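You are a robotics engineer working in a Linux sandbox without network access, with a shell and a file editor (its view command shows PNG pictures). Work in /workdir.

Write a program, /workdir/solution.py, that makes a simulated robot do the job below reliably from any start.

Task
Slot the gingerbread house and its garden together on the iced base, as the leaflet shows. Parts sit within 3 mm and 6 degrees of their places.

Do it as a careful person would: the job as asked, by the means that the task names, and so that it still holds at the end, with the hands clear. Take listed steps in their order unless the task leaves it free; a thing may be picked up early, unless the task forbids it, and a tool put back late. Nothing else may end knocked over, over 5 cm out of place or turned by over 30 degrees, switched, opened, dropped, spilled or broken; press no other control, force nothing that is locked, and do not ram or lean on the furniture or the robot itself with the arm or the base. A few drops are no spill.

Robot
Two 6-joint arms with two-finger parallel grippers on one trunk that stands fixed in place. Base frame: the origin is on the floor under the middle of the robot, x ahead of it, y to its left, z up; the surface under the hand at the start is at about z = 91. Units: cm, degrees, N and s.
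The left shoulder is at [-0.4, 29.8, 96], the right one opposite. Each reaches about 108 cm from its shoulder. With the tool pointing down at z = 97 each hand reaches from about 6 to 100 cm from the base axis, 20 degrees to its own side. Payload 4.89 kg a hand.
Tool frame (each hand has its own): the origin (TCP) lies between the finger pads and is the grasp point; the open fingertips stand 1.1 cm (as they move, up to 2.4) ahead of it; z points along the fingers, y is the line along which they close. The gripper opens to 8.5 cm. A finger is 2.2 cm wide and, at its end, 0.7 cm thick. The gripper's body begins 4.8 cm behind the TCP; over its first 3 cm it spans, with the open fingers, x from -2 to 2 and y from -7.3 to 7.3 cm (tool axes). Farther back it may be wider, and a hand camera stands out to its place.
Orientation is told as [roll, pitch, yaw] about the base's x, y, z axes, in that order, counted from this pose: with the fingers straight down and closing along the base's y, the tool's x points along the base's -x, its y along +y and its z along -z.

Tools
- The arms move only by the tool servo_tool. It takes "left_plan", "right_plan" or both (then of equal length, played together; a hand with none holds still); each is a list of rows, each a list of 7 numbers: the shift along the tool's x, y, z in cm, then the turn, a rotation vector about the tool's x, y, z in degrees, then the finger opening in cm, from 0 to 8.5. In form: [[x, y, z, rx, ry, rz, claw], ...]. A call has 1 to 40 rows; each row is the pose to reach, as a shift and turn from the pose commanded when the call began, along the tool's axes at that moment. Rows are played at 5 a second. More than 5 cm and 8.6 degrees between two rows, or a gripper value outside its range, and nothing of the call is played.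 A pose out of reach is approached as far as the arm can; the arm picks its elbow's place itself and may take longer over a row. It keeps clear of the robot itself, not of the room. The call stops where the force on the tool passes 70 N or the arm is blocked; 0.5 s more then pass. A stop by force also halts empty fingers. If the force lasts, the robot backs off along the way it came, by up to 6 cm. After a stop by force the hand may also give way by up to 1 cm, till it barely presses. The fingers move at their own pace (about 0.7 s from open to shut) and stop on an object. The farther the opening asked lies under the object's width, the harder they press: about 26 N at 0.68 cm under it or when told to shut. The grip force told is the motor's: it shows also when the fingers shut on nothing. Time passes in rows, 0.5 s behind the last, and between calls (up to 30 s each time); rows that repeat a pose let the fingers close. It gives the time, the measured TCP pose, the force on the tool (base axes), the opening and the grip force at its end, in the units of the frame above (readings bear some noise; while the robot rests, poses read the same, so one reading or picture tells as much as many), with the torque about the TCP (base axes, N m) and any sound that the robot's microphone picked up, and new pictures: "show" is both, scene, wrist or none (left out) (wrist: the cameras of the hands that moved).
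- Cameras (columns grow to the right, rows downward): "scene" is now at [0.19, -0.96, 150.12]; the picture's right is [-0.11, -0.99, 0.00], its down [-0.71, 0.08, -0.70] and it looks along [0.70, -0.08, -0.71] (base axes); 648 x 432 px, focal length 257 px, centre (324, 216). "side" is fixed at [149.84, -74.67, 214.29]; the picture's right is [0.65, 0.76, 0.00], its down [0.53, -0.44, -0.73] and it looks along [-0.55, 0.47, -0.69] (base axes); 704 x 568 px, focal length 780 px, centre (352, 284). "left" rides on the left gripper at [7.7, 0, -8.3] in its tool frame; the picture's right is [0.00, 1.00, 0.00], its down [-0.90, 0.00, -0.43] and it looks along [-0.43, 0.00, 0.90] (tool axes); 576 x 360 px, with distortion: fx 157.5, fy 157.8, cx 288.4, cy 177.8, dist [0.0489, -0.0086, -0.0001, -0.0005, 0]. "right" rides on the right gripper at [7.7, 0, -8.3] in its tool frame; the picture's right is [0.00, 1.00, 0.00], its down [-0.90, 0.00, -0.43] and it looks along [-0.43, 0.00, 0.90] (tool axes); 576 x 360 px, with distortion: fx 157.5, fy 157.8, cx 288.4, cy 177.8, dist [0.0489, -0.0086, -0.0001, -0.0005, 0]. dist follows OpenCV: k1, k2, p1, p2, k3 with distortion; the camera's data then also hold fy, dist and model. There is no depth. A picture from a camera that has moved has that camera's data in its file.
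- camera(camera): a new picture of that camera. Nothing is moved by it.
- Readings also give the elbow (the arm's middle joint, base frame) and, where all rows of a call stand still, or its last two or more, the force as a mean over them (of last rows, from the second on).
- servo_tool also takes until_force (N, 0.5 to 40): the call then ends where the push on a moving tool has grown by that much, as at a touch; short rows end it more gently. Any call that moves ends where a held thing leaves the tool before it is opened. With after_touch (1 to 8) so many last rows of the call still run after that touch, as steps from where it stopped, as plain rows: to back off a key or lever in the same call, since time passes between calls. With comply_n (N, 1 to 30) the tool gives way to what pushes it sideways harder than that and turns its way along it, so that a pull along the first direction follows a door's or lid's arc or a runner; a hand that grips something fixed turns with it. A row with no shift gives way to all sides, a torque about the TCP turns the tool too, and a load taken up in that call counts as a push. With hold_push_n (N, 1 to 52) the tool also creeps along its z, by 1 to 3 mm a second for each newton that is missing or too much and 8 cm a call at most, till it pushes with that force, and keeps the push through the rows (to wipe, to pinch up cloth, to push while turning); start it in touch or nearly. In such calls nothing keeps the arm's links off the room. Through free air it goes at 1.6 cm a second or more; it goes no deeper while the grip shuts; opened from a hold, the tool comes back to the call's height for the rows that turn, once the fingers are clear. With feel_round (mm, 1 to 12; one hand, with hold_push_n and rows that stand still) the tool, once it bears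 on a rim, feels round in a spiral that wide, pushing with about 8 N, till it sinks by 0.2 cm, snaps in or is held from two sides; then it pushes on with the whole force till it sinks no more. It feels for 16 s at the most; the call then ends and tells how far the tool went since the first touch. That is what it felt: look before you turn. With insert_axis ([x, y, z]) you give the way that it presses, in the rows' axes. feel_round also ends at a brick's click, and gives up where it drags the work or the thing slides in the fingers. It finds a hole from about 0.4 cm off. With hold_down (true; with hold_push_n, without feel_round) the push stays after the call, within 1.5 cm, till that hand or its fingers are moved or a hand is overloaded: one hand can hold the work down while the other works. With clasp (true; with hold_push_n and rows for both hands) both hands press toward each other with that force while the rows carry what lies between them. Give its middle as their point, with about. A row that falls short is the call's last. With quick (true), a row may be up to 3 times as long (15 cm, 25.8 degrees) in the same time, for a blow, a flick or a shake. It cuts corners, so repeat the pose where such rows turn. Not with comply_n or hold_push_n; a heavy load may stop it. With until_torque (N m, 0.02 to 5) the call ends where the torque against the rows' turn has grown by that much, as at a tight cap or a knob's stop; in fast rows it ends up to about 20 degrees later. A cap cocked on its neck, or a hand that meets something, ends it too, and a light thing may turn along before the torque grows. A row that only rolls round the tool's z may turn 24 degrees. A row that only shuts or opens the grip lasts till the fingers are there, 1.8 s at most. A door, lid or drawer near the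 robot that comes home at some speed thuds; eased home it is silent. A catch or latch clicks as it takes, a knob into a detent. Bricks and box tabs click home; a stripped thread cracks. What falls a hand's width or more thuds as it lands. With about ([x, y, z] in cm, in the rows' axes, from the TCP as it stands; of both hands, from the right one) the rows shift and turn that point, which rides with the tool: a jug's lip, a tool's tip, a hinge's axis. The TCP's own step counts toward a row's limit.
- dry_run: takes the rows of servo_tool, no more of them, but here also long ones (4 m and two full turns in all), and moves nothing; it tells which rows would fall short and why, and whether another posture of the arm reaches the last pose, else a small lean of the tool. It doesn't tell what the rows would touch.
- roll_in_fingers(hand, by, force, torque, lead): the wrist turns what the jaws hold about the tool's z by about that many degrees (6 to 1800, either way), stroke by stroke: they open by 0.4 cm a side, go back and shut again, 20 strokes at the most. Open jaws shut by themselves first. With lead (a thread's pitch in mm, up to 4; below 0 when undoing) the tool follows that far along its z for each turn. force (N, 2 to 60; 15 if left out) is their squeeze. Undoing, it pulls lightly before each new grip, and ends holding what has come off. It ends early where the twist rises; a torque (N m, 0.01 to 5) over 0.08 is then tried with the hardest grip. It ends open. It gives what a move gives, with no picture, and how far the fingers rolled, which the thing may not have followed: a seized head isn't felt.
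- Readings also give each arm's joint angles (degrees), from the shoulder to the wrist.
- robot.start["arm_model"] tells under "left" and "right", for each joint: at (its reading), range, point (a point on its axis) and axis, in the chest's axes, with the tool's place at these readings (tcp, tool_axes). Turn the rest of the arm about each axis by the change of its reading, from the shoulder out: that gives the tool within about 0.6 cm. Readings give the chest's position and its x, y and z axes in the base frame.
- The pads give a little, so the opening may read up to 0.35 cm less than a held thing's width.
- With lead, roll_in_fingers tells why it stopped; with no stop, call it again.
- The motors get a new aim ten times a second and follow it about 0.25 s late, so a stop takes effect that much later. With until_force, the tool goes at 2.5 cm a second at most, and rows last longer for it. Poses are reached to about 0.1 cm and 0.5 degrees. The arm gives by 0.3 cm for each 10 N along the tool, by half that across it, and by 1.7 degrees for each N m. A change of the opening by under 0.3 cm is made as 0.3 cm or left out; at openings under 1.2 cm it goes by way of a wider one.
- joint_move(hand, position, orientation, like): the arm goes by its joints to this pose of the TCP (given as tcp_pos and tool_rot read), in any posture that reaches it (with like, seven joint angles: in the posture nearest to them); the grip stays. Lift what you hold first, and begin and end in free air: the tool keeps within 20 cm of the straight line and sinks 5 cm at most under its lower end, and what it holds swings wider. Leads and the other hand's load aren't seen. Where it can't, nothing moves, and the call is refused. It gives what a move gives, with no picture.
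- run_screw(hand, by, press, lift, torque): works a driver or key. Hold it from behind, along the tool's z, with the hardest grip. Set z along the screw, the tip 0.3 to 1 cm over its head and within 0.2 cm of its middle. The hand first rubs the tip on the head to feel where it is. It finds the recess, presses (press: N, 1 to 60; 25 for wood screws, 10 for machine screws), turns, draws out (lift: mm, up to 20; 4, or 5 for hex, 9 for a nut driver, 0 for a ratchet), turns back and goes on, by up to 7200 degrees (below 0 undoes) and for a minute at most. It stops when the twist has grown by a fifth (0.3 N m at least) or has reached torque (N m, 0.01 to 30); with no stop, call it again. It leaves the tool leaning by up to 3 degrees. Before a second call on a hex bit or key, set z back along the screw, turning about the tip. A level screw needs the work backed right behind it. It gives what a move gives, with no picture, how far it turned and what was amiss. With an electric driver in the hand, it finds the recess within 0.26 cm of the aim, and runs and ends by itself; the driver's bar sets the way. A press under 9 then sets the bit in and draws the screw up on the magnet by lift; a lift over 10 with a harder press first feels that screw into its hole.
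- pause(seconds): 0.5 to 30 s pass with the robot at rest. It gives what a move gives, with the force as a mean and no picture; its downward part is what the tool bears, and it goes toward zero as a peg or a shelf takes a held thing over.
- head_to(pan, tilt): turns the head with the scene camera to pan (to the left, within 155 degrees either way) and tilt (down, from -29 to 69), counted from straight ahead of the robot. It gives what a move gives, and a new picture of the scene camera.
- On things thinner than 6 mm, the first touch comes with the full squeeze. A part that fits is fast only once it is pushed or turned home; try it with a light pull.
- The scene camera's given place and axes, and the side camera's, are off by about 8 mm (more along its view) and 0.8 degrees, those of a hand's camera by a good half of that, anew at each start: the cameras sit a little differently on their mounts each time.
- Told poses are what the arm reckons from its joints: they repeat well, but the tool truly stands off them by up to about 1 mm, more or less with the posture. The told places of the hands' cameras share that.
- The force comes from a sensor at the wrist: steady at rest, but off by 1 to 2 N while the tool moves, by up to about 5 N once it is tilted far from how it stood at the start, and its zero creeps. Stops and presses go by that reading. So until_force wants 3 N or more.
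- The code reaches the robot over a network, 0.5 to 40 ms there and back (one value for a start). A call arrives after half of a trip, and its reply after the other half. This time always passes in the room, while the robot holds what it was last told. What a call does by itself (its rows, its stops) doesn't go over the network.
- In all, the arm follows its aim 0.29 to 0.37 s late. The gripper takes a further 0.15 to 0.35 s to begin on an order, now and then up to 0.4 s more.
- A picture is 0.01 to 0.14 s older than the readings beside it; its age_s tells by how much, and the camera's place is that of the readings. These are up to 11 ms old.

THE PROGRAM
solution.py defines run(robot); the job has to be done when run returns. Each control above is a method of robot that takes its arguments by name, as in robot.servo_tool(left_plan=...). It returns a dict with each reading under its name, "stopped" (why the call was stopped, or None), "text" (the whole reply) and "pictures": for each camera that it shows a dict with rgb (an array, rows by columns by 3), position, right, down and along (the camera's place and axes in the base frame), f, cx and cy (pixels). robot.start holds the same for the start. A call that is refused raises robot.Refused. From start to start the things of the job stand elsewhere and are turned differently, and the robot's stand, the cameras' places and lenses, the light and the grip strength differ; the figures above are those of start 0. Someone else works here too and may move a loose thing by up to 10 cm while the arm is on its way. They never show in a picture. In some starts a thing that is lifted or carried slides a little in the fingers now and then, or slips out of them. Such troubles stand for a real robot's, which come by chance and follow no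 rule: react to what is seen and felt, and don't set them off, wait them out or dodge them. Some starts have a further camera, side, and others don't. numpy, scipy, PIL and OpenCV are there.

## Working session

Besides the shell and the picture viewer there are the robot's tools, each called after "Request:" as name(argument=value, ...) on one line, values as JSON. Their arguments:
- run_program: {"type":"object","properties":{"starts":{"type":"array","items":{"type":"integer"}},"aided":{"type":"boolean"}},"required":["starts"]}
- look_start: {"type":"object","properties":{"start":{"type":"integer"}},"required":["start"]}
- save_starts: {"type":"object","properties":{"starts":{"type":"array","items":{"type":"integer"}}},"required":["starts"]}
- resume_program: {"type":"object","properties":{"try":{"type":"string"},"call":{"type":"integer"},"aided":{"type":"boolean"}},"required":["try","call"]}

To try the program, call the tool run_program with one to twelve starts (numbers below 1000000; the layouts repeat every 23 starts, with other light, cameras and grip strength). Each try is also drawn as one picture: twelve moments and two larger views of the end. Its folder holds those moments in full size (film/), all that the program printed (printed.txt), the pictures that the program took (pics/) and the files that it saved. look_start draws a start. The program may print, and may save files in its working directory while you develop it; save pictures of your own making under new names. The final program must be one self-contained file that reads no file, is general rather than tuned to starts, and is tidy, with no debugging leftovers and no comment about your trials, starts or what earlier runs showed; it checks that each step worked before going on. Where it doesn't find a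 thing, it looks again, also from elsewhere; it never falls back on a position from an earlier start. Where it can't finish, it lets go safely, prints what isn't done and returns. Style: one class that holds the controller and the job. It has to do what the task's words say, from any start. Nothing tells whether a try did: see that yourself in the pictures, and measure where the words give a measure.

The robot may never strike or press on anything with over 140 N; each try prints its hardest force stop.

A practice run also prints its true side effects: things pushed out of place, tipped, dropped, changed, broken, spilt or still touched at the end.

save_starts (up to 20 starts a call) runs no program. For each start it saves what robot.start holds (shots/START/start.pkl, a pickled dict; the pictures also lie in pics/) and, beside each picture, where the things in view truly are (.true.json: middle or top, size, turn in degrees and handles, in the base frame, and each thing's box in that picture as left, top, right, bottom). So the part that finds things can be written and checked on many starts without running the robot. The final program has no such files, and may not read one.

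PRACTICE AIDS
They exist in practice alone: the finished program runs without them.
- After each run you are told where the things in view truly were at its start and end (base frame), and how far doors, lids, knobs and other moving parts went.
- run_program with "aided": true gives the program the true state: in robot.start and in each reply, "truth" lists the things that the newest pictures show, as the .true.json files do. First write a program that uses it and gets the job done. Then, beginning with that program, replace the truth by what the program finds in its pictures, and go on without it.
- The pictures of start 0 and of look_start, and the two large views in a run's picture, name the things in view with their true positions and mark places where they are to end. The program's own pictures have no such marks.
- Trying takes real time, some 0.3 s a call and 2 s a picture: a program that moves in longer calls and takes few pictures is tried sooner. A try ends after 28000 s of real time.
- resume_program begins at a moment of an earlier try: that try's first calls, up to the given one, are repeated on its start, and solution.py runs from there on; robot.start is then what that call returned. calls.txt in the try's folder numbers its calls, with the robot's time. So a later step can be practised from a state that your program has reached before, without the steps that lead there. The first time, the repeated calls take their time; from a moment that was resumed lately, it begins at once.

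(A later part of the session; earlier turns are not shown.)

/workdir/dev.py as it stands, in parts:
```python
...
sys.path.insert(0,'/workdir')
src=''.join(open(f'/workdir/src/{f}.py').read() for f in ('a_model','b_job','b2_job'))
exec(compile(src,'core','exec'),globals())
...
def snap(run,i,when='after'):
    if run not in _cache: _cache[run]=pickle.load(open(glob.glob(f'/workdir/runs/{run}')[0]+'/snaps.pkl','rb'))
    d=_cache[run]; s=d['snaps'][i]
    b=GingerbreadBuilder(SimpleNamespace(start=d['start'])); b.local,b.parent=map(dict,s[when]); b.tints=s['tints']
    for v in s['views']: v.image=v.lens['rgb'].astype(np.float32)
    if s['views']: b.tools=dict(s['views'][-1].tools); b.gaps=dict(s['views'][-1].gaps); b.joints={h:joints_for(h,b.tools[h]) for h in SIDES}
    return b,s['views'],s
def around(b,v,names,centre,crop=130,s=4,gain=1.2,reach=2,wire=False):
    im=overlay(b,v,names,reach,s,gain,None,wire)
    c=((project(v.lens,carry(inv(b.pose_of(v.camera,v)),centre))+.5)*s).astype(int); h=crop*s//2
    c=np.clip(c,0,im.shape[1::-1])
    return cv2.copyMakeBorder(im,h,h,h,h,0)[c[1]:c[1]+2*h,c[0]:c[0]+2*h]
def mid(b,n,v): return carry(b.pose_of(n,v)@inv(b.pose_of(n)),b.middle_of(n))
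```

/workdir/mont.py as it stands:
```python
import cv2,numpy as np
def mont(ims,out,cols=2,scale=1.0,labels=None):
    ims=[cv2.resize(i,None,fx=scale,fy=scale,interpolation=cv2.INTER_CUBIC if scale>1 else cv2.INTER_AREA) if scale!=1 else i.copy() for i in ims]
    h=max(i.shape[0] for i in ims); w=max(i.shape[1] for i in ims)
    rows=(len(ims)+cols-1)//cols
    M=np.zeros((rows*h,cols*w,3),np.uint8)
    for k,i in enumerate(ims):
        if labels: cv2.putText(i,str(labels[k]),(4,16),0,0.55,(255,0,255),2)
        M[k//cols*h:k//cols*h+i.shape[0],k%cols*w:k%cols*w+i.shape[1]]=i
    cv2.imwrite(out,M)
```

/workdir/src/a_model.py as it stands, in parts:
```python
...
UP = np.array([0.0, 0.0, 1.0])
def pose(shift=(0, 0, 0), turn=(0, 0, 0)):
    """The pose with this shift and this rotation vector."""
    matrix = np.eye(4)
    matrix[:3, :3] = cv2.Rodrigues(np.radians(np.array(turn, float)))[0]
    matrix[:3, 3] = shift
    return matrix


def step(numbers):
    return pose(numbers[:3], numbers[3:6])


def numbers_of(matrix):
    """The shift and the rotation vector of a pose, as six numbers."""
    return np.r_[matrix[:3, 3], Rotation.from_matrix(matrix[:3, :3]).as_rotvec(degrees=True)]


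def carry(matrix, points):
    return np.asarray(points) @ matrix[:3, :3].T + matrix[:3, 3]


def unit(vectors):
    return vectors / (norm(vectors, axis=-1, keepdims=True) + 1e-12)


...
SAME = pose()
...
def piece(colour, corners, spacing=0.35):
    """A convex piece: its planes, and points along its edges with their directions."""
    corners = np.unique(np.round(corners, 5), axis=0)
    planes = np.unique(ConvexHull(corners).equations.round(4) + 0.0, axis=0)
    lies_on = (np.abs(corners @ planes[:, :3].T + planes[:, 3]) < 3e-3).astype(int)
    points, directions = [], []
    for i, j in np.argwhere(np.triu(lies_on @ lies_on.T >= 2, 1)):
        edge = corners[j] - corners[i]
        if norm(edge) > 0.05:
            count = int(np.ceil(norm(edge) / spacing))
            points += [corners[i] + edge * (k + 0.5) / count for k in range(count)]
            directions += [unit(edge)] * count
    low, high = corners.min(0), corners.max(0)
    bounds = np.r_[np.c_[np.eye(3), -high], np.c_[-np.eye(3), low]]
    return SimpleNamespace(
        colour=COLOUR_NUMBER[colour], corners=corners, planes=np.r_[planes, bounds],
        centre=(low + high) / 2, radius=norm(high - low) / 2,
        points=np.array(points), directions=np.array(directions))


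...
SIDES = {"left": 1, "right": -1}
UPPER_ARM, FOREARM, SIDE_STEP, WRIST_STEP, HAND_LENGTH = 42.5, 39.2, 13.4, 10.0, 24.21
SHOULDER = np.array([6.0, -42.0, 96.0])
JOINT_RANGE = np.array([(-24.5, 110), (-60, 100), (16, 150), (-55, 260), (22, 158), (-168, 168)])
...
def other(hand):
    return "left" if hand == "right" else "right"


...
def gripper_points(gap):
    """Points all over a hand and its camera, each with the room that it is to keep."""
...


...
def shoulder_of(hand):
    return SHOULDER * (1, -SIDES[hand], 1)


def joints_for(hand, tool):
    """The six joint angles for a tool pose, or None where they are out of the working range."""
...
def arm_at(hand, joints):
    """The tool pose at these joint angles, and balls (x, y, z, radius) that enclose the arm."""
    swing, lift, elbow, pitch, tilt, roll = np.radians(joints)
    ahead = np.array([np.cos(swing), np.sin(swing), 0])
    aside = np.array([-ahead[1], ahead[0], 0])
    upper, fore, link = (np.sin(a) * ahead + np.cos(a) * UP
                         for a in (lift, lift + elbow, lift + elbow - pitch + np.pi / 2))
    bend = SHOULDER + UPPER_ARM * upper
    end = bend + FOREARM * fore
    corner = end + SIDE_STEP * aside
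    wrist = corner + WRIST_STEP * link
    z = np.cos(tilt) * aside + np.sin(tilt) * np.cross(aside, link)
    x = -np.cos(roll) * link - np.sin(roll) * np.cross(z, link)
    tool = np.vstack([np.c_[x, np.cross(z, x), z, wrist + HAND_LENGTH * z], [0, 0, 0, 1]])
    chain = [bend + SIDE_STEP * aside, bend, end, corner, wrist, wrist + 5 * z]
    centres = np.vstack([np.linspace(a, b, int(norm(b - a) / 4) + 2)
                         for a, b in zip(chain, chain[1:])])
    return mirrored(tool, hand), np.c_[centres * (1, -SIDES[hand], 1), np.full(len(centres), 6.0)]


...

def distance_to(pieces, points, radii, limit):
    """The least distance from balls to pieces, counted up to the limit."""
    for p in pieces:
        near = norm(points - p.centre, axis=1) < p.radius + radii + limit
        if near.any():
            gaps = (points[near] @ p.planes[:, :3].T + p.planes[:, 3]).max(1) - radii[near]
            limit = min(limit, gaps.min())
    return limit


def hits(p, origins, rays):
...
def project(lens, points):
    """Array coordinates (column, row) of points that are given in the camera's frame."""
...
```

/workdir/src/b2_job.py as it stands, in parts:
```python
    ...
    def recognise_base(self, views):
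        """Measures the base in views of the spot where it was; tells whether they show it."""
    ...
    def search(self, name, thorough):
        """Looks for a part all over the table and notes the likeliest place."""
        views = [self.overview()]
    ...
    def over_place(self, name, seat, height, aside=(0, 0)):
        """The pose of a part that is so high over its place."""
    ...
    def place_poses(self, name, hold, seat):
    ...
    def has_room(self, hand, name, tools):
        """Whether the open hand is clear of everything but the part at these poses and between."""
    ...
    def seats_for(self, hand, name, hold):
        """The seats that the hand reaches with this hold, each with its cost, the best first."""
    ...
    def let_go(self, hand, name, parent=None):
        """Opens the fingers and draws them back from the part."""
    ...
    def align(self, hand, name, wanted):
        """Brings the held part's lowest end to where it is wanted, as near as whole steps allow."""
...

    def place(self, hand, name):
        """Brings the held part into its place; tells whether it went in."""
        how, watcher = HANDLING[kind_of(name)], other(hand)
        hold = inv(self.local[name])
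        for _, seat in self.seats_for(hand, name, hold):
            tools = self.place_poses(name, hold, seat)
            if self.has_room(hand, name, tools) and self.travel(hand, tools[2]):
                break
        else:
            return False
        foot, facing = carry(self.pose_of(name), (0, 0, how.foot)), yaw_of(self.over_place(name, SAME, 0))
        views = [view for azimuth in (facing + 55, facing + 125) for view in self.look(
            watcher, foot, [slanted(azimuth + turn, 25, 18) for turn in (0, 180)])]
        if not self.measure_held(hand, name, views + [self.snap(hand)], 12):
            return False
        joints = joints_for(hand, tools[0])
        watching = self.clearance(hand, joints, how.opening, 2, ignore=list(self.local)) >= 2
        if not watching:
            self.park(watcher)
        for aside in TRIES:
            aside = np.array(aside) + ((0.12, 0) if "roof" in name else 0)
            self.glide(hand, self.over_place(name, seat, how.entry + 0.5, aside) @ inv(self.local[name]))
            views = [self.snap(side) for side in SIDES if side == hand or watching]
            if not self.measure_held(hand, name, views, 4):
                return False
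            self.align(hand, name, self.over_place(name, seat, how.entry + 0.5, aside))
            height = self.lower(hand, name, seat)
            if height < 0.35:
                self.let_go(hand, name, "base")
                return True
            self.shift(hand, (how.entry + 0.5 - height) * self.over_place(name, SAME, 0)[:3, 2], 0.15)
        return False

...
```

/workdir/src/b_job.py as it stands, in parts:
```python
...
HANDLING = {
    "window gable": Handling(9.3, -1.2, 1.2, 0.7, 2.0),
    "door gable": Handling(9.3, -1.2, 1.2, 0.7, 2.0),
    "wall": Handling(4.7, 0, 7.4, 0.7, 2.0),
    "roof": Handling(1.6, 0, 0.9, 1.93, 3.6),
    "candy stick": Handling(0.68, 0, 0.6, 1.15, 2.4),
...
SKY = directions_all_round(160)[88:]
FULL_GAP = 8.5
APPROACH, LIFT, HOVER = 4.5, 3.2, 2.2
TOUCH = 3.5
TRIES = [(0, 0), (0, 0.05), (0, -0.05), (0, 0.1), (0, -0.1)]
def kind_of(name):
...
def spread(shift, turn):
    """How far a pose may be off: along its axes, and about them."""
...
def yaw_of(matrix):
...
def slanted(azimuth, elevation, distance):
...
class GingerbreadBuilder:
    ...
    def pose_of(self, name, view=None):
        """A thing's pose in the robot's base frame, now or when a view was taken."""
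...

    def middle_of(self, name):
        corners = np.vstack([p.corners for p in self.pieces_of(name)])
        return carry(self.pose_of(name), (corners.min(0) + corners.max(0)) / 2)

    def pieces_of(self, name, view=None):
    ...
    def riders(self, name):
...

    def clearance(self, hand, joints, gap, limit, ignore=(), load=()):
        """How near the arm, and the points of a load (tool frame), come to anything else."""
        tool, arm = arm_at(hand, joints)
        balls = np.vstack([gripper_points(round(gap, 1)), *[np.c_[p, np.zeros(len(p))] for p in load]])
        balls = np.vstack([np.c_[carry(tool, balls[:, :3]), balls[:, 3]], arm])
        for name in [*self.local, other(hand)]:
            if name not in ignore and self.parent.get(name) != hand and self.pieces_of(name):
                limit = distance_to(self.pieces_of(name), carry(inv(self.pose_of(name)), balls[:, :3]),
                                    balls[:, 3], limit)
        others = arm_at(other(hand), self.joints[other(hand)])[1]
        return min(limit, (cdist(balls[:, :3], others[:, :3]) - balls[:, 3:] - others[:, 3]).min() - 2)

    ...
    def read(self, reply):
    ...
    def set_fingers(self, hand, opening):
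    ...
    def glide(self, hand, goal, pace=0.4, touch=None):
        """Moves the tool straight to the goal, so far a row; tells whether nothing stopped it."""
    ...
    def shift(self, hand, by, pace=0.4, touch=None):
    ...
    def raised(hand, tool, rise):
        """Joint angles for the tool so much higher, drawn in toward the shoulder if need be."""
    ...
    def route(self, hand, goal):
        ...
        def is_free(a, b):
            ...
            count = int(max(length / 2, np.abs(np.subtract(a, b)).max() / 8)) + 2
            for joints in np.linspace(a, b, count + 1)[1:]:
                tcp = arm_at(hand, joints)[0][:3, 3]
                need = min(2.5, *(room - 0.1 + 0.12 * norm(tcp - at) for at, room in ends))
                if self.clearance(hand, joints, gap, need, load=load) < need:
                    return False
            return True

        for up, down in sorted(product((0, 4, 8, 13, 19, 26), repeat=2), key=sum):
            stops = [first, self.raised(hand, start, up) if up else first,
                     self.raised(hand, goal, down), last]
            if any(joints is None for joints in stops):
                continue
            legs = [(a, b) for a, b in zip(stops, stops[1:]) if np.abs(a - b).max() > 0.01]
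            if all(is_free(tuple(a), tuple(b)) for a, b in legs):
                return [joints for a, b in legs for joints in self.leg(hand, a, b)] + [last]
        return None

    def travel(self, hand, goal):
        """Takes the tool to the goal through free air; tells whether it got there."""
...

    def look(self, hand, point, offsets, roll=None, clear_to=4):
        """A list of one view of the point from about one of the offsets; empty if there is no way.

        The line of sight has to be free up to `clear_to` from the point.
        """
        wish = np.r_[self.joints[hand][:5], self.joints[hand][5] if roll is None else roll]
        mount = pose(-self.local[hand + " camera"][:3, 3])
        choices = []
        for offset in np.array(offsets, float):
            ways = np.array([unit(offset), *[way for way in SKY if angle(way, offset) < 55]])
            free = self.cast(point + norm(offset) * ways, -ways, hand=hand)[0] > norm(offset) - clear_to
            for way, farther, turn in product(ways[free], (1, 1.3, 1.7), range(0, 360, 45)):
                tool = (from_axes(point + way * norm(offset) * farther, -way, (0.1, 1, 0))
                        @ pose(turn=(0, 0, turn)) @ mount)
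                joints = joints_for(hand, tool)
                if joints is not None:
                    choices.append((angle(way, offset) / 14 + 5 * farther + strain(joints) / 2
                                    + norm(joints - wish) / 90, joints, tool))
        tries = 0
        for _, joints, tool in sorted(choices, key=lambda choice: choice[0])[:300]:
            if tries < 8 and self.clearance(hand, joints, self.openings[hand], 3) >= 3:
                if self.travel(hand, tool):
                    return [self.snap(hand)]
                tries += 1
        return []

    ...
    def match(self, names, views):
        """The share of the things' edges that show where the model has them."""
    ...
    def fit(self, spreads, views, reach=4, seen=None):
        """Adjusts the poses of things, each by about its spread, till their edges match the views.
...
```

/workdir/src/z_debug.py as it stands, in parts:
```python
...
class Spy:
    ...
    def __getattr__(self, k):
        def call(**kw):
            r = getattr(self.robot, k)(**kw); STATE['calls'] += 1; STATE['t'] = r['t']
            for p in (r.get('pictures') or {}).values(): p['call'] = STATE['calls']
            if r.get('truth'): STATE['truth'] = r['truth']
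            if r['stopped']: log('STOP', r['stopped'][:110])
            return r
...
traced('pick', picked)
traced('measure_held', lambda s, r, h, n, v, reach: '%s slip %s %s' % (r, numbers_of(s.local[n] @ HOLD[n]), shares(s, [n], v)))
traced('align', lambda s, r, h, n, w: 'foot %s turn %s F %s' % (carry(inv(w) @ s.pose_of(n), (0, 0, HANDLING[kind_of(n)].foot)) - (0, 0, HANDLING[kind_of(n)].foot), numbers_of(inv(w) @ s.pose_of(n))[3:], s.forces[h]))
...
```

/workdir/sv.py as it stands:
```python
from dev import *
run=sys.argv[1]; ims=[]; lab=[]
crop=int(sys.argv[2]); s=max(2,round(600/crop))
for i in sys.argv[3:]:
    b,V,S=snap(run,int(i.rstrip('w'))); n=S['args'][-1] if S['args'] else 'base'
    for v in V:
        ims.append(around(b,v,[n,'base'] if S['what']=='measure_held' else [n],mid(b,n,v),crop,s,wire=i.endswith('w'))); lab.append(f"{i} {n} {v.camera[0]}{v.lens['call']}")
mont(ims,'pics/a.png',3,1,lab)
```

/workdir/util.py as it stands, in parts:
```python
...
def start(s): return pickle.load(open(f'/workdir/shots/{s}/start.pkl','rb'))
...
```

View /workdir/pics/a.png

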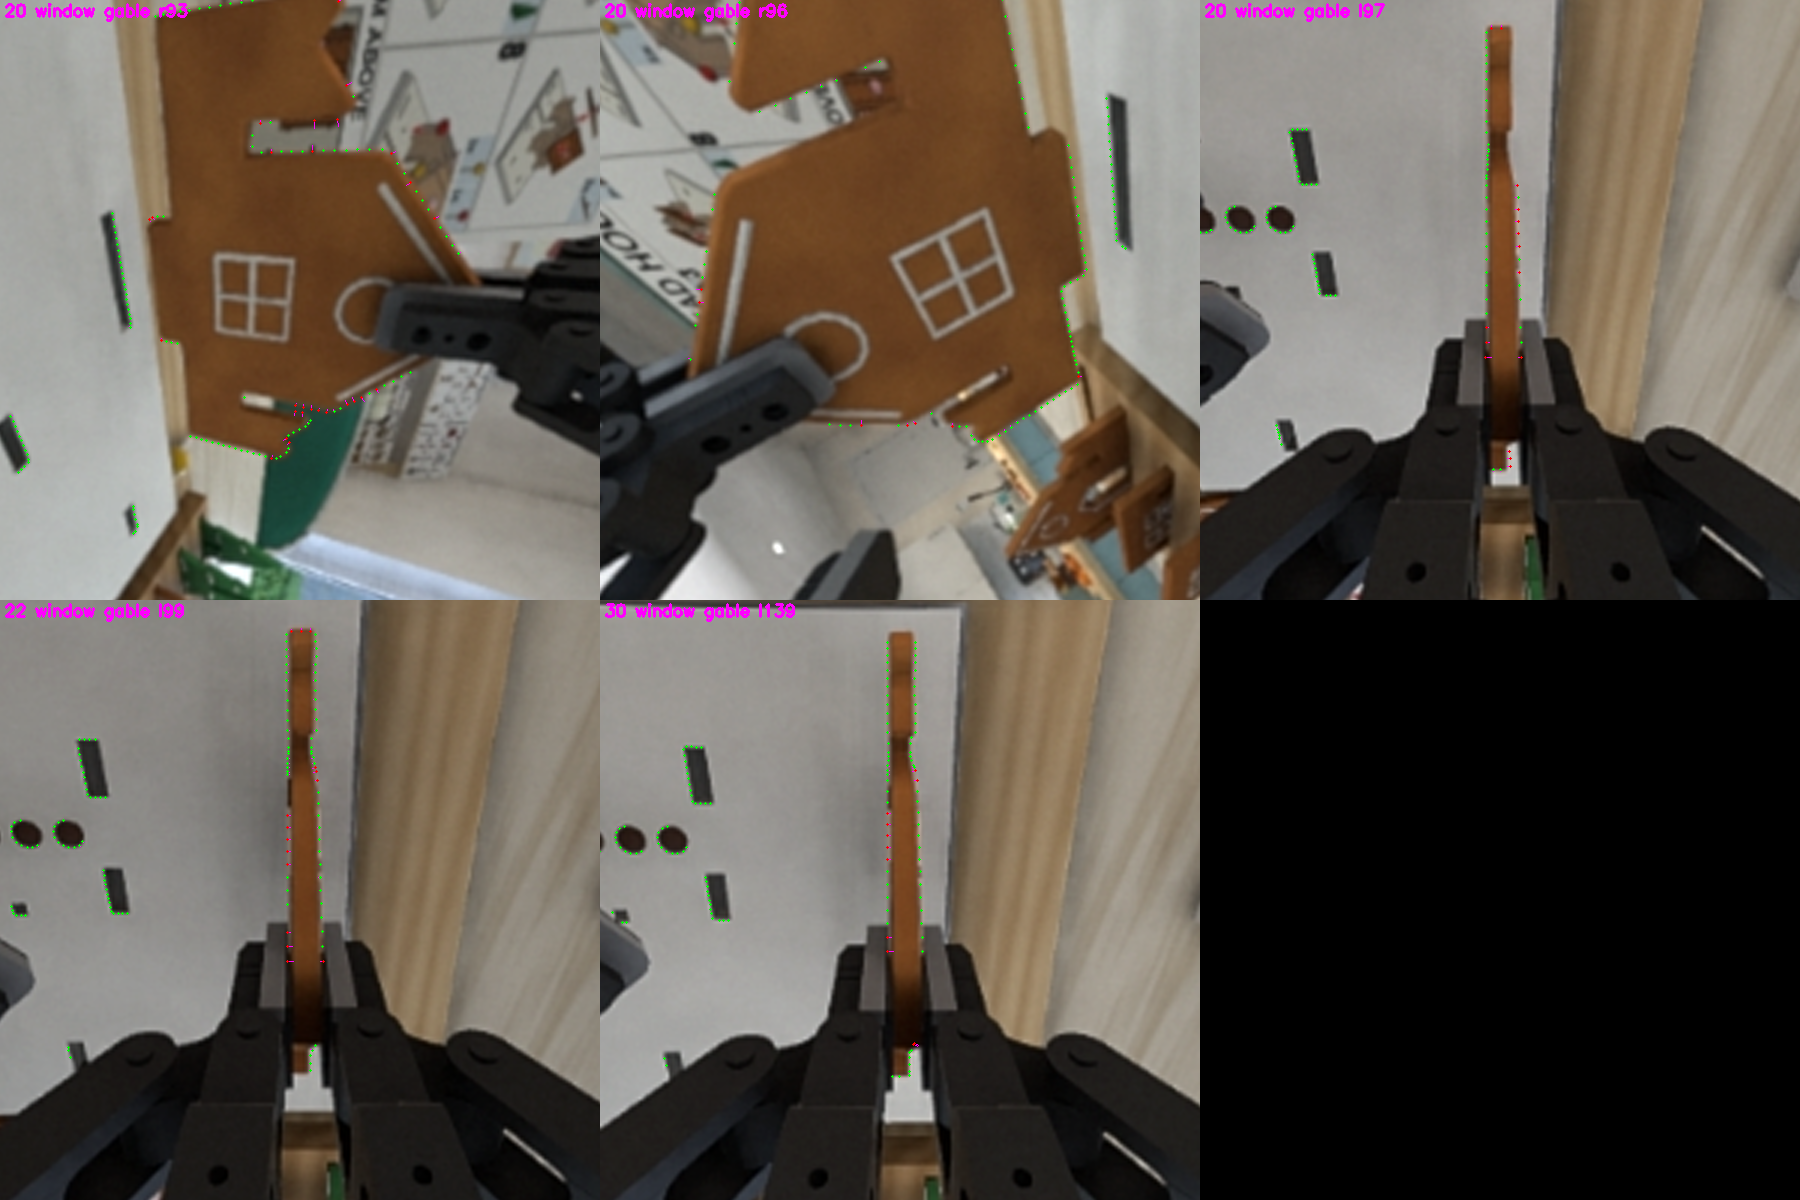

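```bash
cd /workdir && cat > ed.py <<'EOF'
import re
def sub(f,old,new,n=1):
    p=f'/workdir/src/{f}.py'; s=open(p).read()
    assert s.count(old)>=1,('missing',old)
    assert n==0 or s.count(old)==n,(s.count(old),old)
    open(p,'w').write(s.replace(old,new))
def method(f,name,new):
    """replace a def (method or function) up to the next def/decorator/section at the same depth"""
    p=f'/workdir/src/{f}.py'; s=open(p).read()
    m=re.search(r'^( *)def '+name+r'\(',s,re.M); ind=m.group(1)
    e=re.search(r'\n+(?= {0,%d}[^ \n])'%len(ind),s[m.end():])
    end=m.end()+e.start() if e else len(s.rstrip('\n'))
    open(p,'w').write(s[:m.start()]+new.strip('\n')+s[end:])
EOF
python3 - <<'EOF'
from ed import *
method('a_model','distance_to','''
def distance_to(pieces, points, radii, limit):
    """The least distance from balls to pieces, counted up to the limit."""
    low, high = bounds_of(pieces)
    near = np.maximum(points - high, low - points).max(1) - radii < limit
    points, radii = points[near], radii[near]
    for p in pieces if near.any() else ():
        limit = min(limit, ((points @ p.planes[:, :3].T + p.planes[:, 3]).max(1) - radii).min())
    return limit
''')
sub('a_model','''def distance_to(''','''def bounds_of(pieces):
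    return np.min([p.low for p in pieces], axis=0), np.max([p.high for p in pieces], axis=0)


def distance_to(''')
sub('a_model','''        centre=(low + high) / 2, radius''','''        low=low, high=high, centre=(low + high) / 2, radius''')
method('b_job','middle_of','''
    def middle_of(self, name):
        return carry(self.pose_of(name), np.mean(bounds_of(self.pieces_of(name)), axis=0))
''')
method('b_job','clearance','''
    def clearance(self, hand, joints, gap, limit, ignore=(), load=(), other_joints=None):
        """How near the arm, and the points of a load (tool frame), come to anything else."""
        tool, arm = arm_at(hand, joints)
        other_tool, other_arm = arm_at(
            other(hand), self.joints[other(hand)] if other_joints is None else other_joints)
        balls = np.vstack([gripper_points(round(gap, 1)), *[np.c_[p, np.zeros(len(p))] for p in load]])
        points = np.vstack([carry(tool, balls[:, :3]), arm[:, :3]])
        radii = np.r_[balls[:, 3], arm[:, 3]]
        for name in [*self.local, other(hand)]:
            if name not in ignore and self.parent.get(name) != hand and self.pieces_of(name):
                at = other_tool if name in SIDES else self.pose_of(name)
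                limit = distance_to(self.pieces_of(name), carry(inv(at), points), radii, limit)
        return min(limit, (cdist(points, other_arm[:, :3]).min(1) - radii).min() - ARM_RADIUS - 2)
''')
sub('a_model','np.full(len(centres), 6.0)]','np.full(len(centres), ARM_RADIUS)]')
sub('a_model','SHOULDER = np.array([6.0, -42.0, 96.0])','SHOULDER, ARM_RADIUS = np.array([6.0, -42.0, 96.0]), 6.0')
method('b_job','raised','''
    def withdrawn(hand, tool, back, rise):
        """Joint angles for the tool so far back and higher, drawn in toward the shoulder if need be."""
        inward = unit((shoulder_of(hand) - tool[:3, 3]) * (1, 1, 0))
        for drawn_in in range(0, back + rise + 1, 2):
            joints = joints_for(hand, pose(rise * UP + drawn_in * inward) @ tool @ pose((0, 0, -back)))
            if joints is not None:
                return joints
        return None
''')
sub('b_job','''        for up, down in sorted(product((0, 4, 8, 13, 19, 26), repeat=2), key=sum):
            stops = [first, self.raised(hand, start, up) if up else first,
                     self.raised(hand, goal, down), last]
''','''        for out, into in sorted(product(WAYS_OUT, repeat=2), key=np.sum):
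            stops = [first, self.withdrawn(hand, start, *out) if any(out) else first,
                     self.withdrawn(hand, goal, *into), last]
''')
sub('b_job','''            if all(is_free(tuple(a), tuple(b)) for a, b in legs):''','''            if all(is_free(tuple(a), tuple(b)) for a, b in legs[::2] + legs[1::2]):''')
sub('b_job','''FULL_GAP = 8.5
''','''WAYS_OUT = [(0, 0), (0, 4), (0, 8), (9, 0), (0, 13), (8, 8), (0, 19), (20, 0), (0, 26), (16, 14)]
FULL_GAP = 8.5
''')
sub('b_job','''    def look(self, hand, point, offsets, roll=None, clear_to=4):''','''    def look(self, hand, point, offsets, roll=None, clear_to=4, other_joints=None):''')
sub('b_job','''        The line of sight has to be free up to `clear_to` from the point.
''','''        The line of sight has to be free up to `clear_to` from the point. The hand also keeps
        clear of the other arm at `other_joints`, where that is going next.
''')
sub('b_job','''            if tries < 8 and self.clearance(hand, joints, self.openings[hand], 3) >= 3:
''','''            if tries < 8 and all(self.clearance(hand, joints, self.openings[hand], 3, other_joints=at) >= 3
                                 for at in (None, other_joints)):
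''')
method('b2_job','measure_held','''
    def measure_held(self, hand, name, hold, views, reach):
        """Measures the held part and the base in the same views; tells whether they show both.

        A plate's own camera sees it edge on. So that view tells how it lies across its slot, and
        the other hand's views tell how it has slid between the pads.
        """
        if not self.recognise_base(views):
            return False
        watcher, seen = other(hand) + " camera", [name, "base", *self.riders("base")]
        mount, is_plate = self.local[watcher], HANDLING[kind_of(name)].width < 1
        if is_plate:
            self.local[name] = step(numbers_of(self.local[name] @ hold) * (1, 0, 1, 0, 1, 0)) @ inv(hold)
        loose = spread((0.3, 0.001, 0.3), (0.01, 3, 0.01)) if is_plate else spread((0.3, 0.05, 0.3), 4)
        if len(views) > 1 or not is_plate:
            self.fit({name: loose, "base": spread(0.1, 0.2), watcher: spread(0.08, 0.15)}, views, reach, seen)
        found = self.match([name], views) > 0.35
        self.local[watcher] = mount
        if is_plate:
            self.fit({name: spread((0.001, 0.02, 0.001), (0.2, 0.01, 0.2)), "base": spread(0.04, 0.1)},
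                     views[-1:], 2, seen)
        return found
''')
method('b2_job','lower','''
    def lower(self, hand, name):
        """Lowers the held part till it bears on something; gives how high it is over its place."""
        place = self.over_place(name, SAME, 0)
        way = place[:3, 2]
        heights = [np.inf, (self.pose_of(name)[:3, 3] - place[:3, 3]) @ way]
        while heights[-1] > 0.1 and heights[-2] - heights[-1] > 0.1:
            self.shift(hand, -(heights[-1] + 0.25) * way, 0.07, TOUCH)
            heights.append((self.pose_of(name)[:3, 3] - place[:3, 3]) @ way)
        return heights[-1]
''')
method('b2_job','place','''
    def place(self, hand, name):
        """Brings the held part into its place; tells whether it went in."""
        how, watcher = HANDLING[kind_of(name)], other(hand)
        hold = inv(self.local[name])
        for _, seat in self.seats_for(hand, name, hold):
            tools = self.place_poses(name, hold, seat)
            if self.has_room(hand, name, tools) and self.travel(hand, tools[2]):
                break
        else:
            return False
        foot, facing = carry(self.pose_of(name), (0, 0, how.foot)), yaw_of(self.over_place(name, SAME, 0))
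        self.set_fingers(watcher, 2)
        views = [view for azimuth in (facing + 55, facing + 125) for view in self.look(
            watcher, foot, [slanted(azimuth + turn, 30, 21) for turn in (0, 180)],
            other_joints=joints_for(hand, tools[0]))]
        cameras = [watcher, hand] if views else [hand]
        if not self.measure_held(hand, name, hold, views + [self.snap(hand)], 12):
            return False
        for aside in TRIES:
            aside = np.array(aside) + ((0.12, 0) if "roof" in name else 0)
            self.glide(hand, self.over_place(name, seat, how.entry + 0.5, aside) @ inv(self.local[name]))
            if not self.measure_held(hand, name, hold, [self.snap(camera) for camera in cameras], 4):
                return False
            self.align(hand, name, self.over_place(name, seat, how.entry + 0.5, aside))
            height = self.lower(hand, name)
            if height < 0.35:
                self.let_go(hand, name, "base")
                return True
            self.shift(hand, (how.entry + 0.5 - height) * self.over_place(name, SAME, 0)[:3, 2], 0.15)
        return False
''')
sub('z_debug',"lambda s, r, h, n, v, reach: '%s slip","lambda s, r, h, n, hold, v, reach: '%s slip")
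sub('z_debug',"r['stopped'][:110])","r['stopped'].replace('the force on the tool changed by as much as was asked','touch')[:150])")
EOF
./mk
```

```text
(no output)
```

Request:
run_program(starts=[12])

```text
start 12: the program ran to its end; ended at 851 s after 241 calls; force stops 0; side effects: ginger roof0 is still touched; picture: runs/012_start12/film.png
truly, at the start (base frame, cm): iced base middle [59.2, 13.2, 93.4], turned -81.0 degrees; window gable middle [69.5, 42.5, 99.1], turned -81.0 degrees; door gable middle [65.0, 41.9, 99.1], turned -81.0 degrees; gingerbread wall middle [60.6, 41.2, 95.5], turned -81.0 degrees; gingerbread roof middle [40.8, 35.6, 93.5], turned 87.0 degrees; gingerbread wall middle [56.1, 40.5, 95.5], turned -81.0 degrees; gingerbread roof middle [48.3, -11.4, 93.5], turned 112.0 degrees; candy stick middle [60.9, -14.4, 93.6], turned 9.0 degrees; lower tree half middle [73.4, -7.4, 96.9], turned -81.0 degrees; lower tree half middle [74.9, -17.3, 96.9], turned -81.0 degrees; pointed tree half middle [77.6, -6.8, 97.4], turned -81.0 degrees; pointed tree half middle [79.1, -16.7, 97.4], turned -81.0 degrees; gingerbread fence middle [69.3, -8.1, 94.8], turned -81.0 degrees; gingerbread fence middle [70.8, -18.0, 94.8], turned -81.0 degrees; red lollipop middle [64.0, -22.6, 93.0], turned 5.0 degrees; yellow lollipop middle [76.1, 3.7, 93.0], turned -94.0 degrees
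truly, at the end (base frame, cm): iced base middle [59.2, 13.2, 93.4], turned -81.0 degrees; window gable middle [66.9, 18.9, 100.0], turned -82.0 degrees; door gable middle [58.0, 17.5, 100.0], turned -82.0 degrees; gingerbread wall middle [63.1, 13.2, 97.6], turned 9.0 degrees; gingerbread roof middle [37.4, 39.7, 127.4], turned 6.0 degrees; gingerbread wall middle [61.7, 23.1, 97.6], turned 9.0 degrees; gingerbread roof middle [48.3, -11.4, 93.5], turned 112.0 degrees; candy stick middle [60.9, -14.4, 93.6], turned 9.0 degrees; lower tree half middle [73.4, -7.4, 96.9], turned -81.0 degrees; lower tree half middle [74.9, -17.3, 96.9], turned -81.0 degrees; pointed tree half middle [77.6, -6.8, 97.4], turned -81.0 degrees; pointed tree half middle [79.1, -16.7, 97.4], turned -81.0 degrees; gingerbread fence middle [69.3, -8.1, 94.8], turned -81.0 degrees; gingerbread fence middle [70.8, -18.0, 94.8], turned -81.0 degrees; red lollipop middle [64.0, -22.6, 93.0], turned 5.0 degrees; yellow lollipop middle [76.1, 3.7, 93.0], turned -94.0 degrees
Not done: roof 1, roof 2, candy stick, lower tree half 1, lower tree half 2, pointed tree half 1, pointed tree half 2, red lollipop, yellow lollipop, fence 1, fence 2
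cpu 48
```

```bash
cd /workdir && sed -n '23,$p' runs/012_start12/log.txt | cut -c1-190
```

```text
 77  246.2  recognise#17 yellow lollipop True mid [76.1   3.74 93.01] yaw 14.6 tilt 79.8 [0.72, 0.75, 0.58] 
 83  264.9   recognise#18 window gable True off rack [-0.    0.02 -0.01  0.04  0.01 -0.07] [0.89, 0.5, 0.48] 
 90  295.9   pick left window gable True gap 0.67 lean 0 joints [-13.  18.  79.  97.  90. -95.] F [ 0.1  -0.31 -1.39] 
 92  303.5     travel right FAILED to [ 54.37  16.2  104.03] 
 97  319.9     recognise_base#19 True mid [59.2  13.21 93.45] yaw -81.7 tilt 0.3 [0.96, 0.89, 0.99] 
 97  319.9    measure_held#20 left window gable True slip [-0.24 -0.01 -0.07  0.06  0.25  0.01] [0.34, 0.48, 0.84] 
100  324.8     recognise_base#21 True mid [59.2  13.21 93.47] yaw -81.7 tilt 0.3 [0.99, 1.0] 
100  324.8    measure_held#22 left window gable True slip [-0.12 -0.01 -0.    0.07  0.08  0.  ] [0.52, 0.78] 
101  326.5    align left window gable foot [-0.04  0.   -0.02] turn [-0.62  0.05  0.21] F [ 0.33 -0.01 -0.99] 
102  332.7     STOP stopped in row 28 (left hand): touch; the commanded pose now lies on the row's line, as far along as the tool got
102  332.7    lower left window gable height -0.01 F [0.2 0.  0.1] gap 0.67 
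104  338.4   place left window gable True lean 1 joints [  9.  21.  72.  92.  90. -73.] (4s)
111  361.7    recognise_base#23 True mid [59.19 13.19 93.41] yaw -81.5 tilt 0.3 [0.99, 1.0, 1.0] 
111  361.7   recognise#24 window gable True off place [-0.03  0.05 -0.05 -0.4   0.01  0.08] [0.81, 0.9, 0.82] 
111  361.7  assemble window gable ==== True (7s)
117  379.3   recognise#25 door gable True off rack [ 0.02  0.03 -0.01 -0.09  0.02 -0.12] [0.74, 0.48, 0.44] 
123  405.7   pick left door gable True gap 0.67 lean 0 joints [-13.  12.  86.  98.  90. -95.] F [-0.15  0.57 -1.21] 
124  411.9     travel right FAILED to [ 49.79  28.43 102.45] 
130  442.0     recognise_base#26 True mid [59.2  13.19 93.4 ] yaw -81.6 tilt 0.2 [1.0, 0.99, 1.0] 
130  442.0    measure_held#27 left door gable True slip [ 0.05 -0.01  0.01  0.05  0.2   0.03] [0.64, 0.46, 0.73] 
133  447.4     recognise_base#28 True mid [59.18 13.2  93.4 ] yaw -81.5 tilt 0.4 [1.0, 1.0] 
133  447.4    measure_held#29 left door gable True slip [-0.02 -0.01  0.03  0.12  0.67 -0.01] [0.51, 0.77] 
133  447.4    align left door gable foot [-0.02 -0.   -0.06] turn [-0.13  0.4   0.22] F [-0.19  0.53 -0.77] 
134  454.2     STOP stopped in row 28 (left hand): touch; the commanded pose now lies on the row's line, as far along as the tool got
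134  454.2    lower left door gable height 0.02 F [0.  0.9 0.6] gap 0.67 
136  459.8   place left door gable True lean 0 joints [ 12.   9.  87.  96.  90. -70.] (6s)
143  485.8    recognise_base#30 True mid [59.2  13.19 93.39] yaw -81.5 tilt 0.1 [1.0, 1.0, 1.0] 
143  485.8   recognise#31 door gable True off place [ 0.07 -0.01  0.02 -0.43 -0.11  0.18] [0.74, 0.83, 0.78] 
143  485.8  assemble door gable ==== True (9s)
149  505.6   recognise#32 wall 1 True off rack [-0.01  0.03 -0.02 -0.    0.08  0.06] [0.8, 0.89, 0.76] 
155  532.1   pick left wall 1 True gap 0.67 lean 0 joints [-14.   2. 107. 108.  90. -95.] F [ 0.28  0.3  -1.22] 
161  554.9     recognise_base#33 True mid [59.17 13.2  93.44] yaw -81.6 tilt 0.3 [0.96, 1.0, 0.99] 
161  554.9    measure_held#34 left wall 1 True slip [-0.08 -0.01 -0.01  0.    0.5   0.06] [0.66, 0.62, 0.46] 
164  560.5     recognise_base#35 True mid [59.21 13.18 93.42] yaw -81.4 tilt 0.5 [0.92, 1.0] 
164  560.5    measure_held#36 left wall 1 True slip [-0.05 -0.    0.04 -0.    0.43  0.13] [0.62, 0.47] 
165  562.6    align left wall 1 foot [-0.02 -0.02 -0.03] turn [-0.45  0.46  0.07] F [ 0.16  0.22 -1.24] 
169  590.5     STOP stopped in row 7 (left hand): touch; the commanded pose now lies on the row's line, as far along as the tool got
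169  590.5    lower left wall 1 height -0.06 F [0.2 0.6 1. ] gap 0.67 
171  596.5   place left wall 1 True lean 1 joints [  5.  12.  90. 103.  90.  14.] 
178  622.8    recognise_base#37 True mid [59.18 13.21 93.39] yaw -81.4 tilt 0.4 [1.0, 1.0, 0.2] 
178  622.8   recognise#38 wall 1 True off place [-0.05  0.06 -0.14  1.02  0.53  0.32] [0.1, 1.0, 1.0] 
178  622.8  assemble wall 1 ==== True (5s)
184  641.2   recognise#39 wall 2 True off rack [ 0.01  0.04  0.03 -0.22 -0.01  0.02] [0.84, 0.9, 0.79] 
190  667.9   pick left wall 2 True gap 0.59 lean 0 joints [-13.   8. 100. 107.  90. -95.] F [ 0.42  0.55 -1.56] 
196  688.5     recognise_base#40 True mid [59.18 13.22 93.4 ] yaw -81.6 tilt 0.3 [1.0, 0.97, 1.0] 
196  688.5    measure_held#41 left wall 2 True slip [ 0.01  0.    0.11 -0.04  0.25  0.08] [0.61, 0.6, 0.22] 
199  694.2     recognise_base#42 True mid [59.2  13.19 93.44] yaw -81.5 tilt 0.4 [0.89, 1.0] 
199  694.2    measure_held#43 left wall 2 True slip [-0.12  0.02  0.07 -0.05  1.58  0.21] [0.56, 0.44] 
203  700.1    align left wall 2 foot [ 0.01 -0.02  0.  ] turn [-0.28  0.44  0.17] F [ 0.02  0.43 -1.45] 
207  727.5     STOP stopped in row 5 (left hand): touch; the commanded pose now lies on the row's line, as far along as the tool got
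207  727.5    lower left wall 2 height -0.02 F [0.5 0.3 0.3] gap 0.59 
209  733.1   place left wall 2 True lean 1 joints [ 15.  18.  82. 101.  90.  24.] 
216  757.6    recognise_base#44 True mid [59.17 13.21 93.42] yaw -81.4 tilt 0.3 [0.94, 1.0, 0.64] 
216  757.6   recognise#45 wall 2 True off place [-0.14  0.04 -0.21  1.42  0.62 -0.06] [0.96, 1.0, 0.83] 
216  757.6  assemble wall 2 ==== True (6s)
222  777.3    scan#46 roof 1 0.85 mid [40.79 35.68 93.4 ] yaw 84.0 tilt 0.0 
222  777.3   recognise#47 roof 1 True mid [40.79 35.71 93.47] yaw 86.9 tilt 0.6 [0.9, 0.92, 0.71] 
229  807.5   pick left roof 1 True gap 1.88 lean 0 joints [-12. -20. 129. 109.  90.  90.] F [ 0.03  0.36 -1.9 ] 
236  831.6     recognise_base#48 True mid [59.14 13.23 93.43] yaw -81.8 tilt 0.2 [1.0, 1.0, 0.92] 
236  831.6    measure_held#49 left roof 1 True slip [ 0.17 -0.03  0.11  1.14 -0.58  1.5 ] [0.53, 0.29, 0.29] 
239  837.9     recognise_base#50 True mid [59.14 13.22 93.38] yaw -81.8 tilt 0.1 [0.99, 0.9] 
239  837.9    measure_held#51 left roof 1 False slip [ 0.16 -0.04  0.13  1.29 -0.47  2.37] [0.3, 0.29] 
239  837.9   place left roof 1 False lean 44 joints [-14.   5. 105. 106.  46. -81.] 
239  837.9  assemble roof 1 ==== False (6s)
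```

```bash
cd /workdir && python3 sv.py 012_start12 150 41 49 38
```

```text
(no output)
```

View /workdir/pics/a.png

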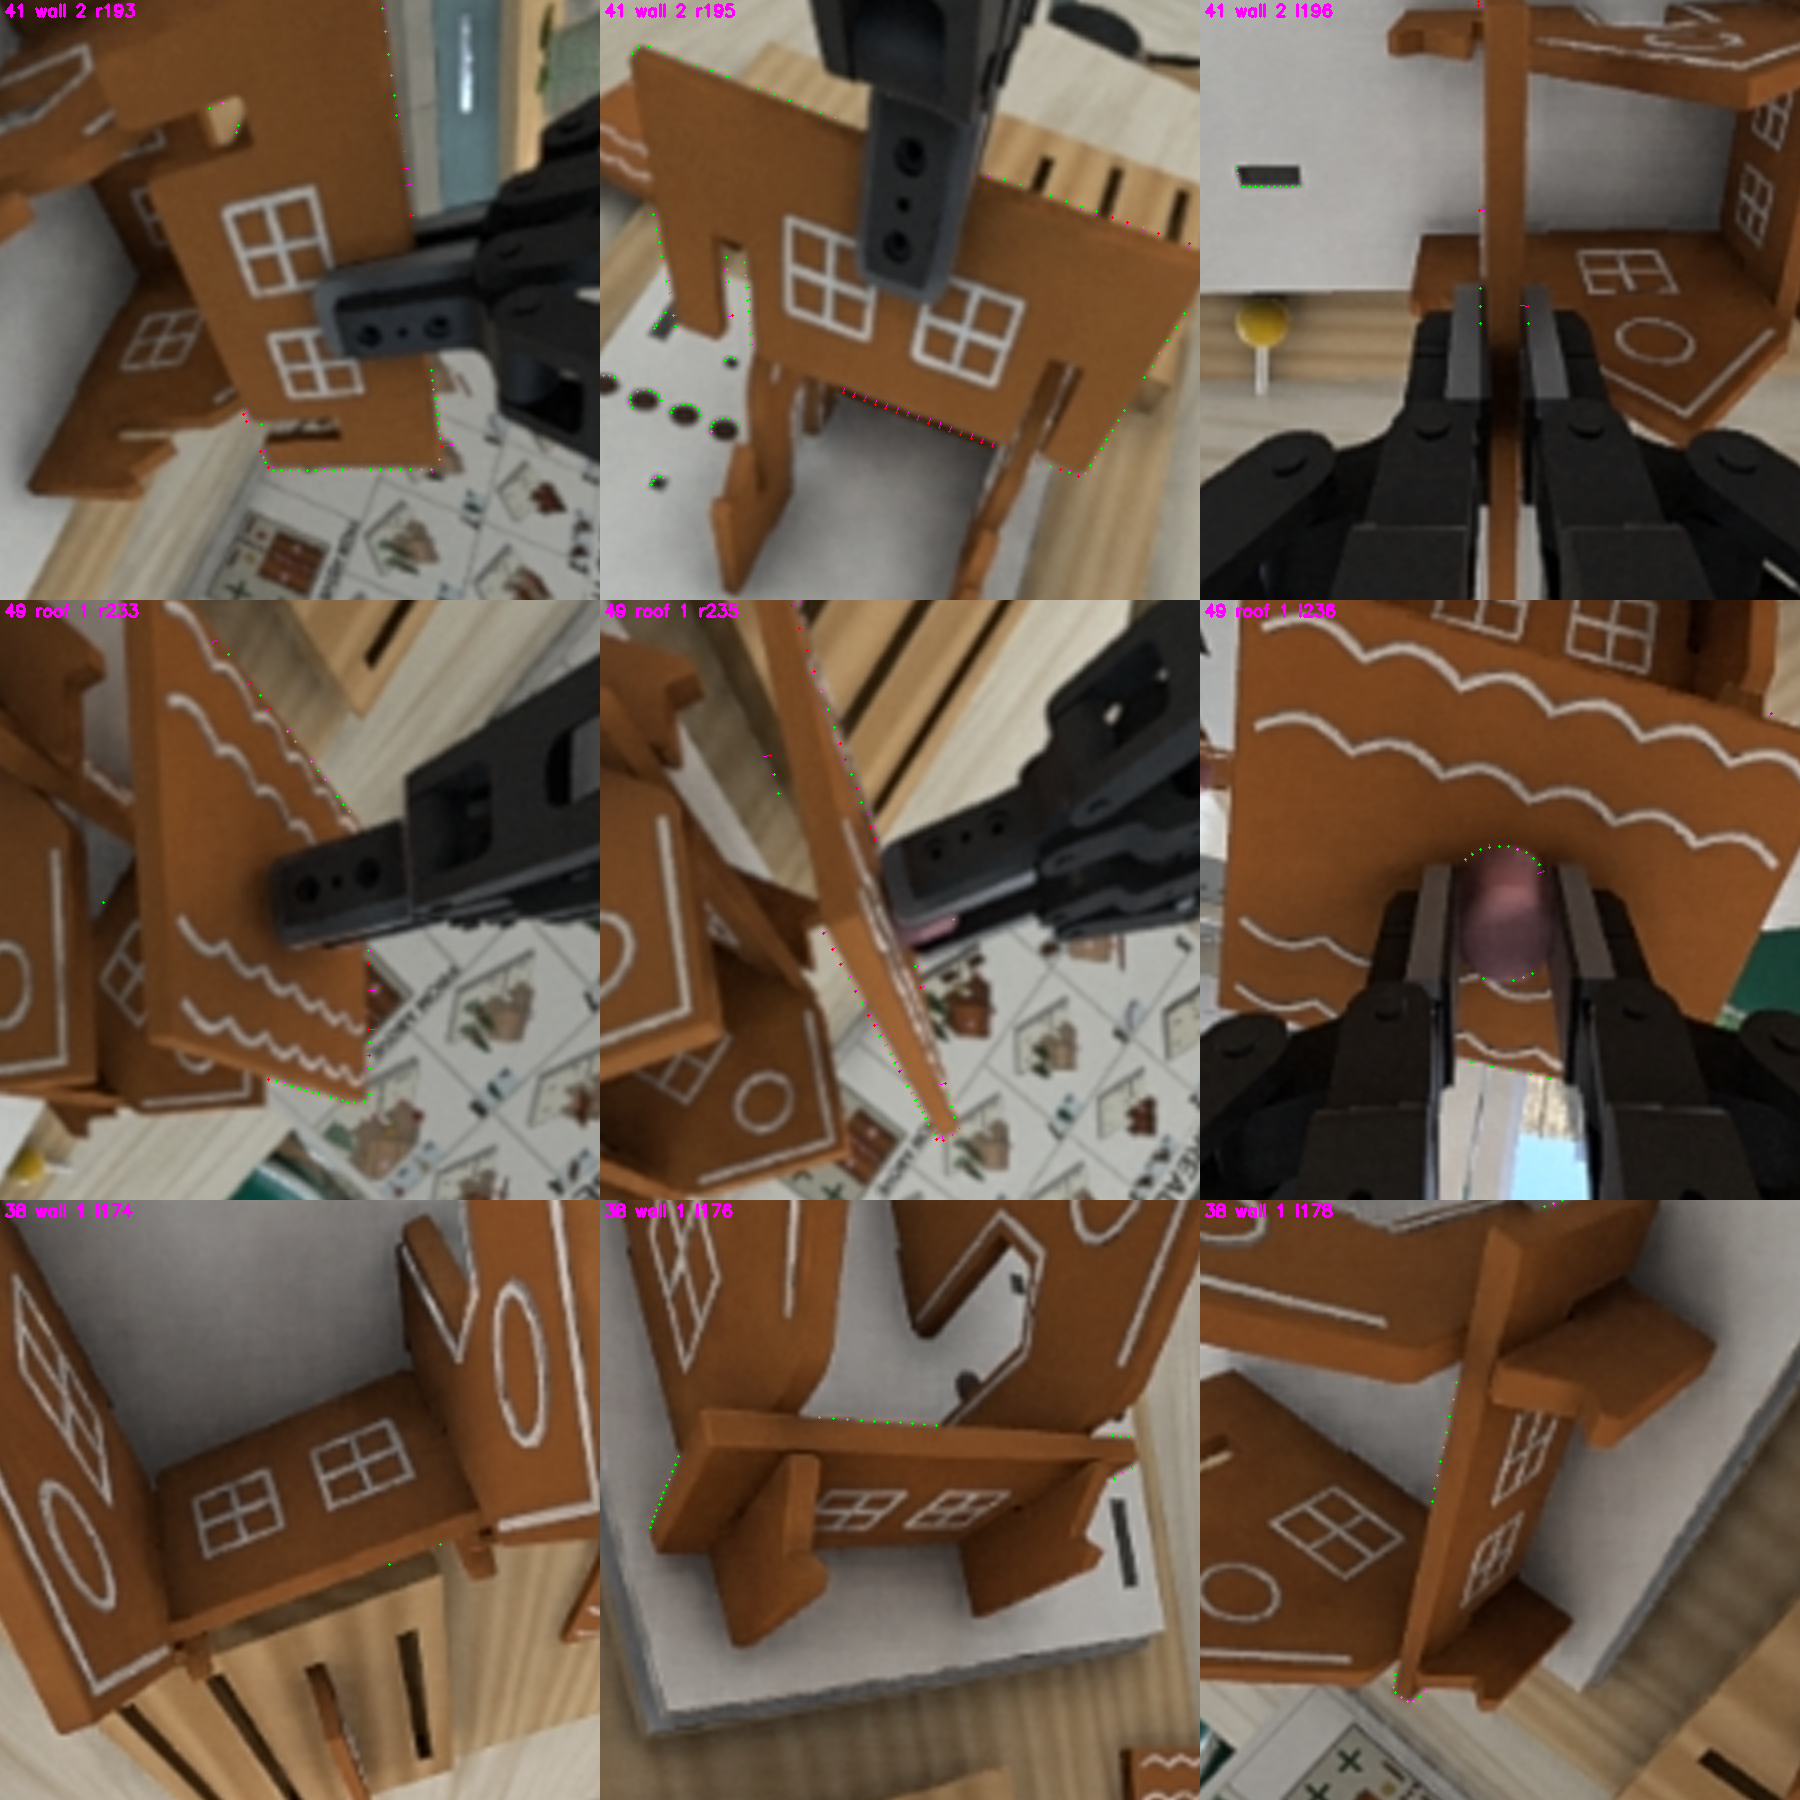

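```bash
cd /workdir && cat > sw.py <<'EOF'
from dev import *
run=sys.argv[1]; ims=[]; lab=[]
crop=int(sys.argv[2]); s=max(2,round(600/crop))
for a in sys.argv[3:]:
    i,k,when=a.split(':'); b,V,S=snap(run,int(i),dict(a='after',b='before')[when]); n=S['args'][-1] if S['args'] else 'base'
    v=V[int(k)]; im=around(b,v,[],mid(b,n,v),crop,s)
    c=((project(v.lens,carry(inv(b.pose_of(v.camera,v)),mid(b,n,v)))+.5)*s).astype(int); c=np.clip(c,0,np.array(v.image.shape[1::-1])*s)
    tc=inv(b.pose_of(v.camera,v))@b.pose_of(n,v)
    for p in b.pieces_of(n,v):
        for q in project(v.lens,carry(tc,p.points)): cv2.circle(im,tuple(((q+.5)*s-.5-c+crop*s//2).round().astype(int).tolist()),1,(255,255,0),-1)
    ims.append(im); lab.append(a+' '+n)
mont(ims,'pics/a.png',3,1,lab)
EOF
python3 sw.py 012_start12 200 41:2:b 41:2:a 41:1:a 49:2:b 49:2:a 49:0:a
```

```text
(no output)
```

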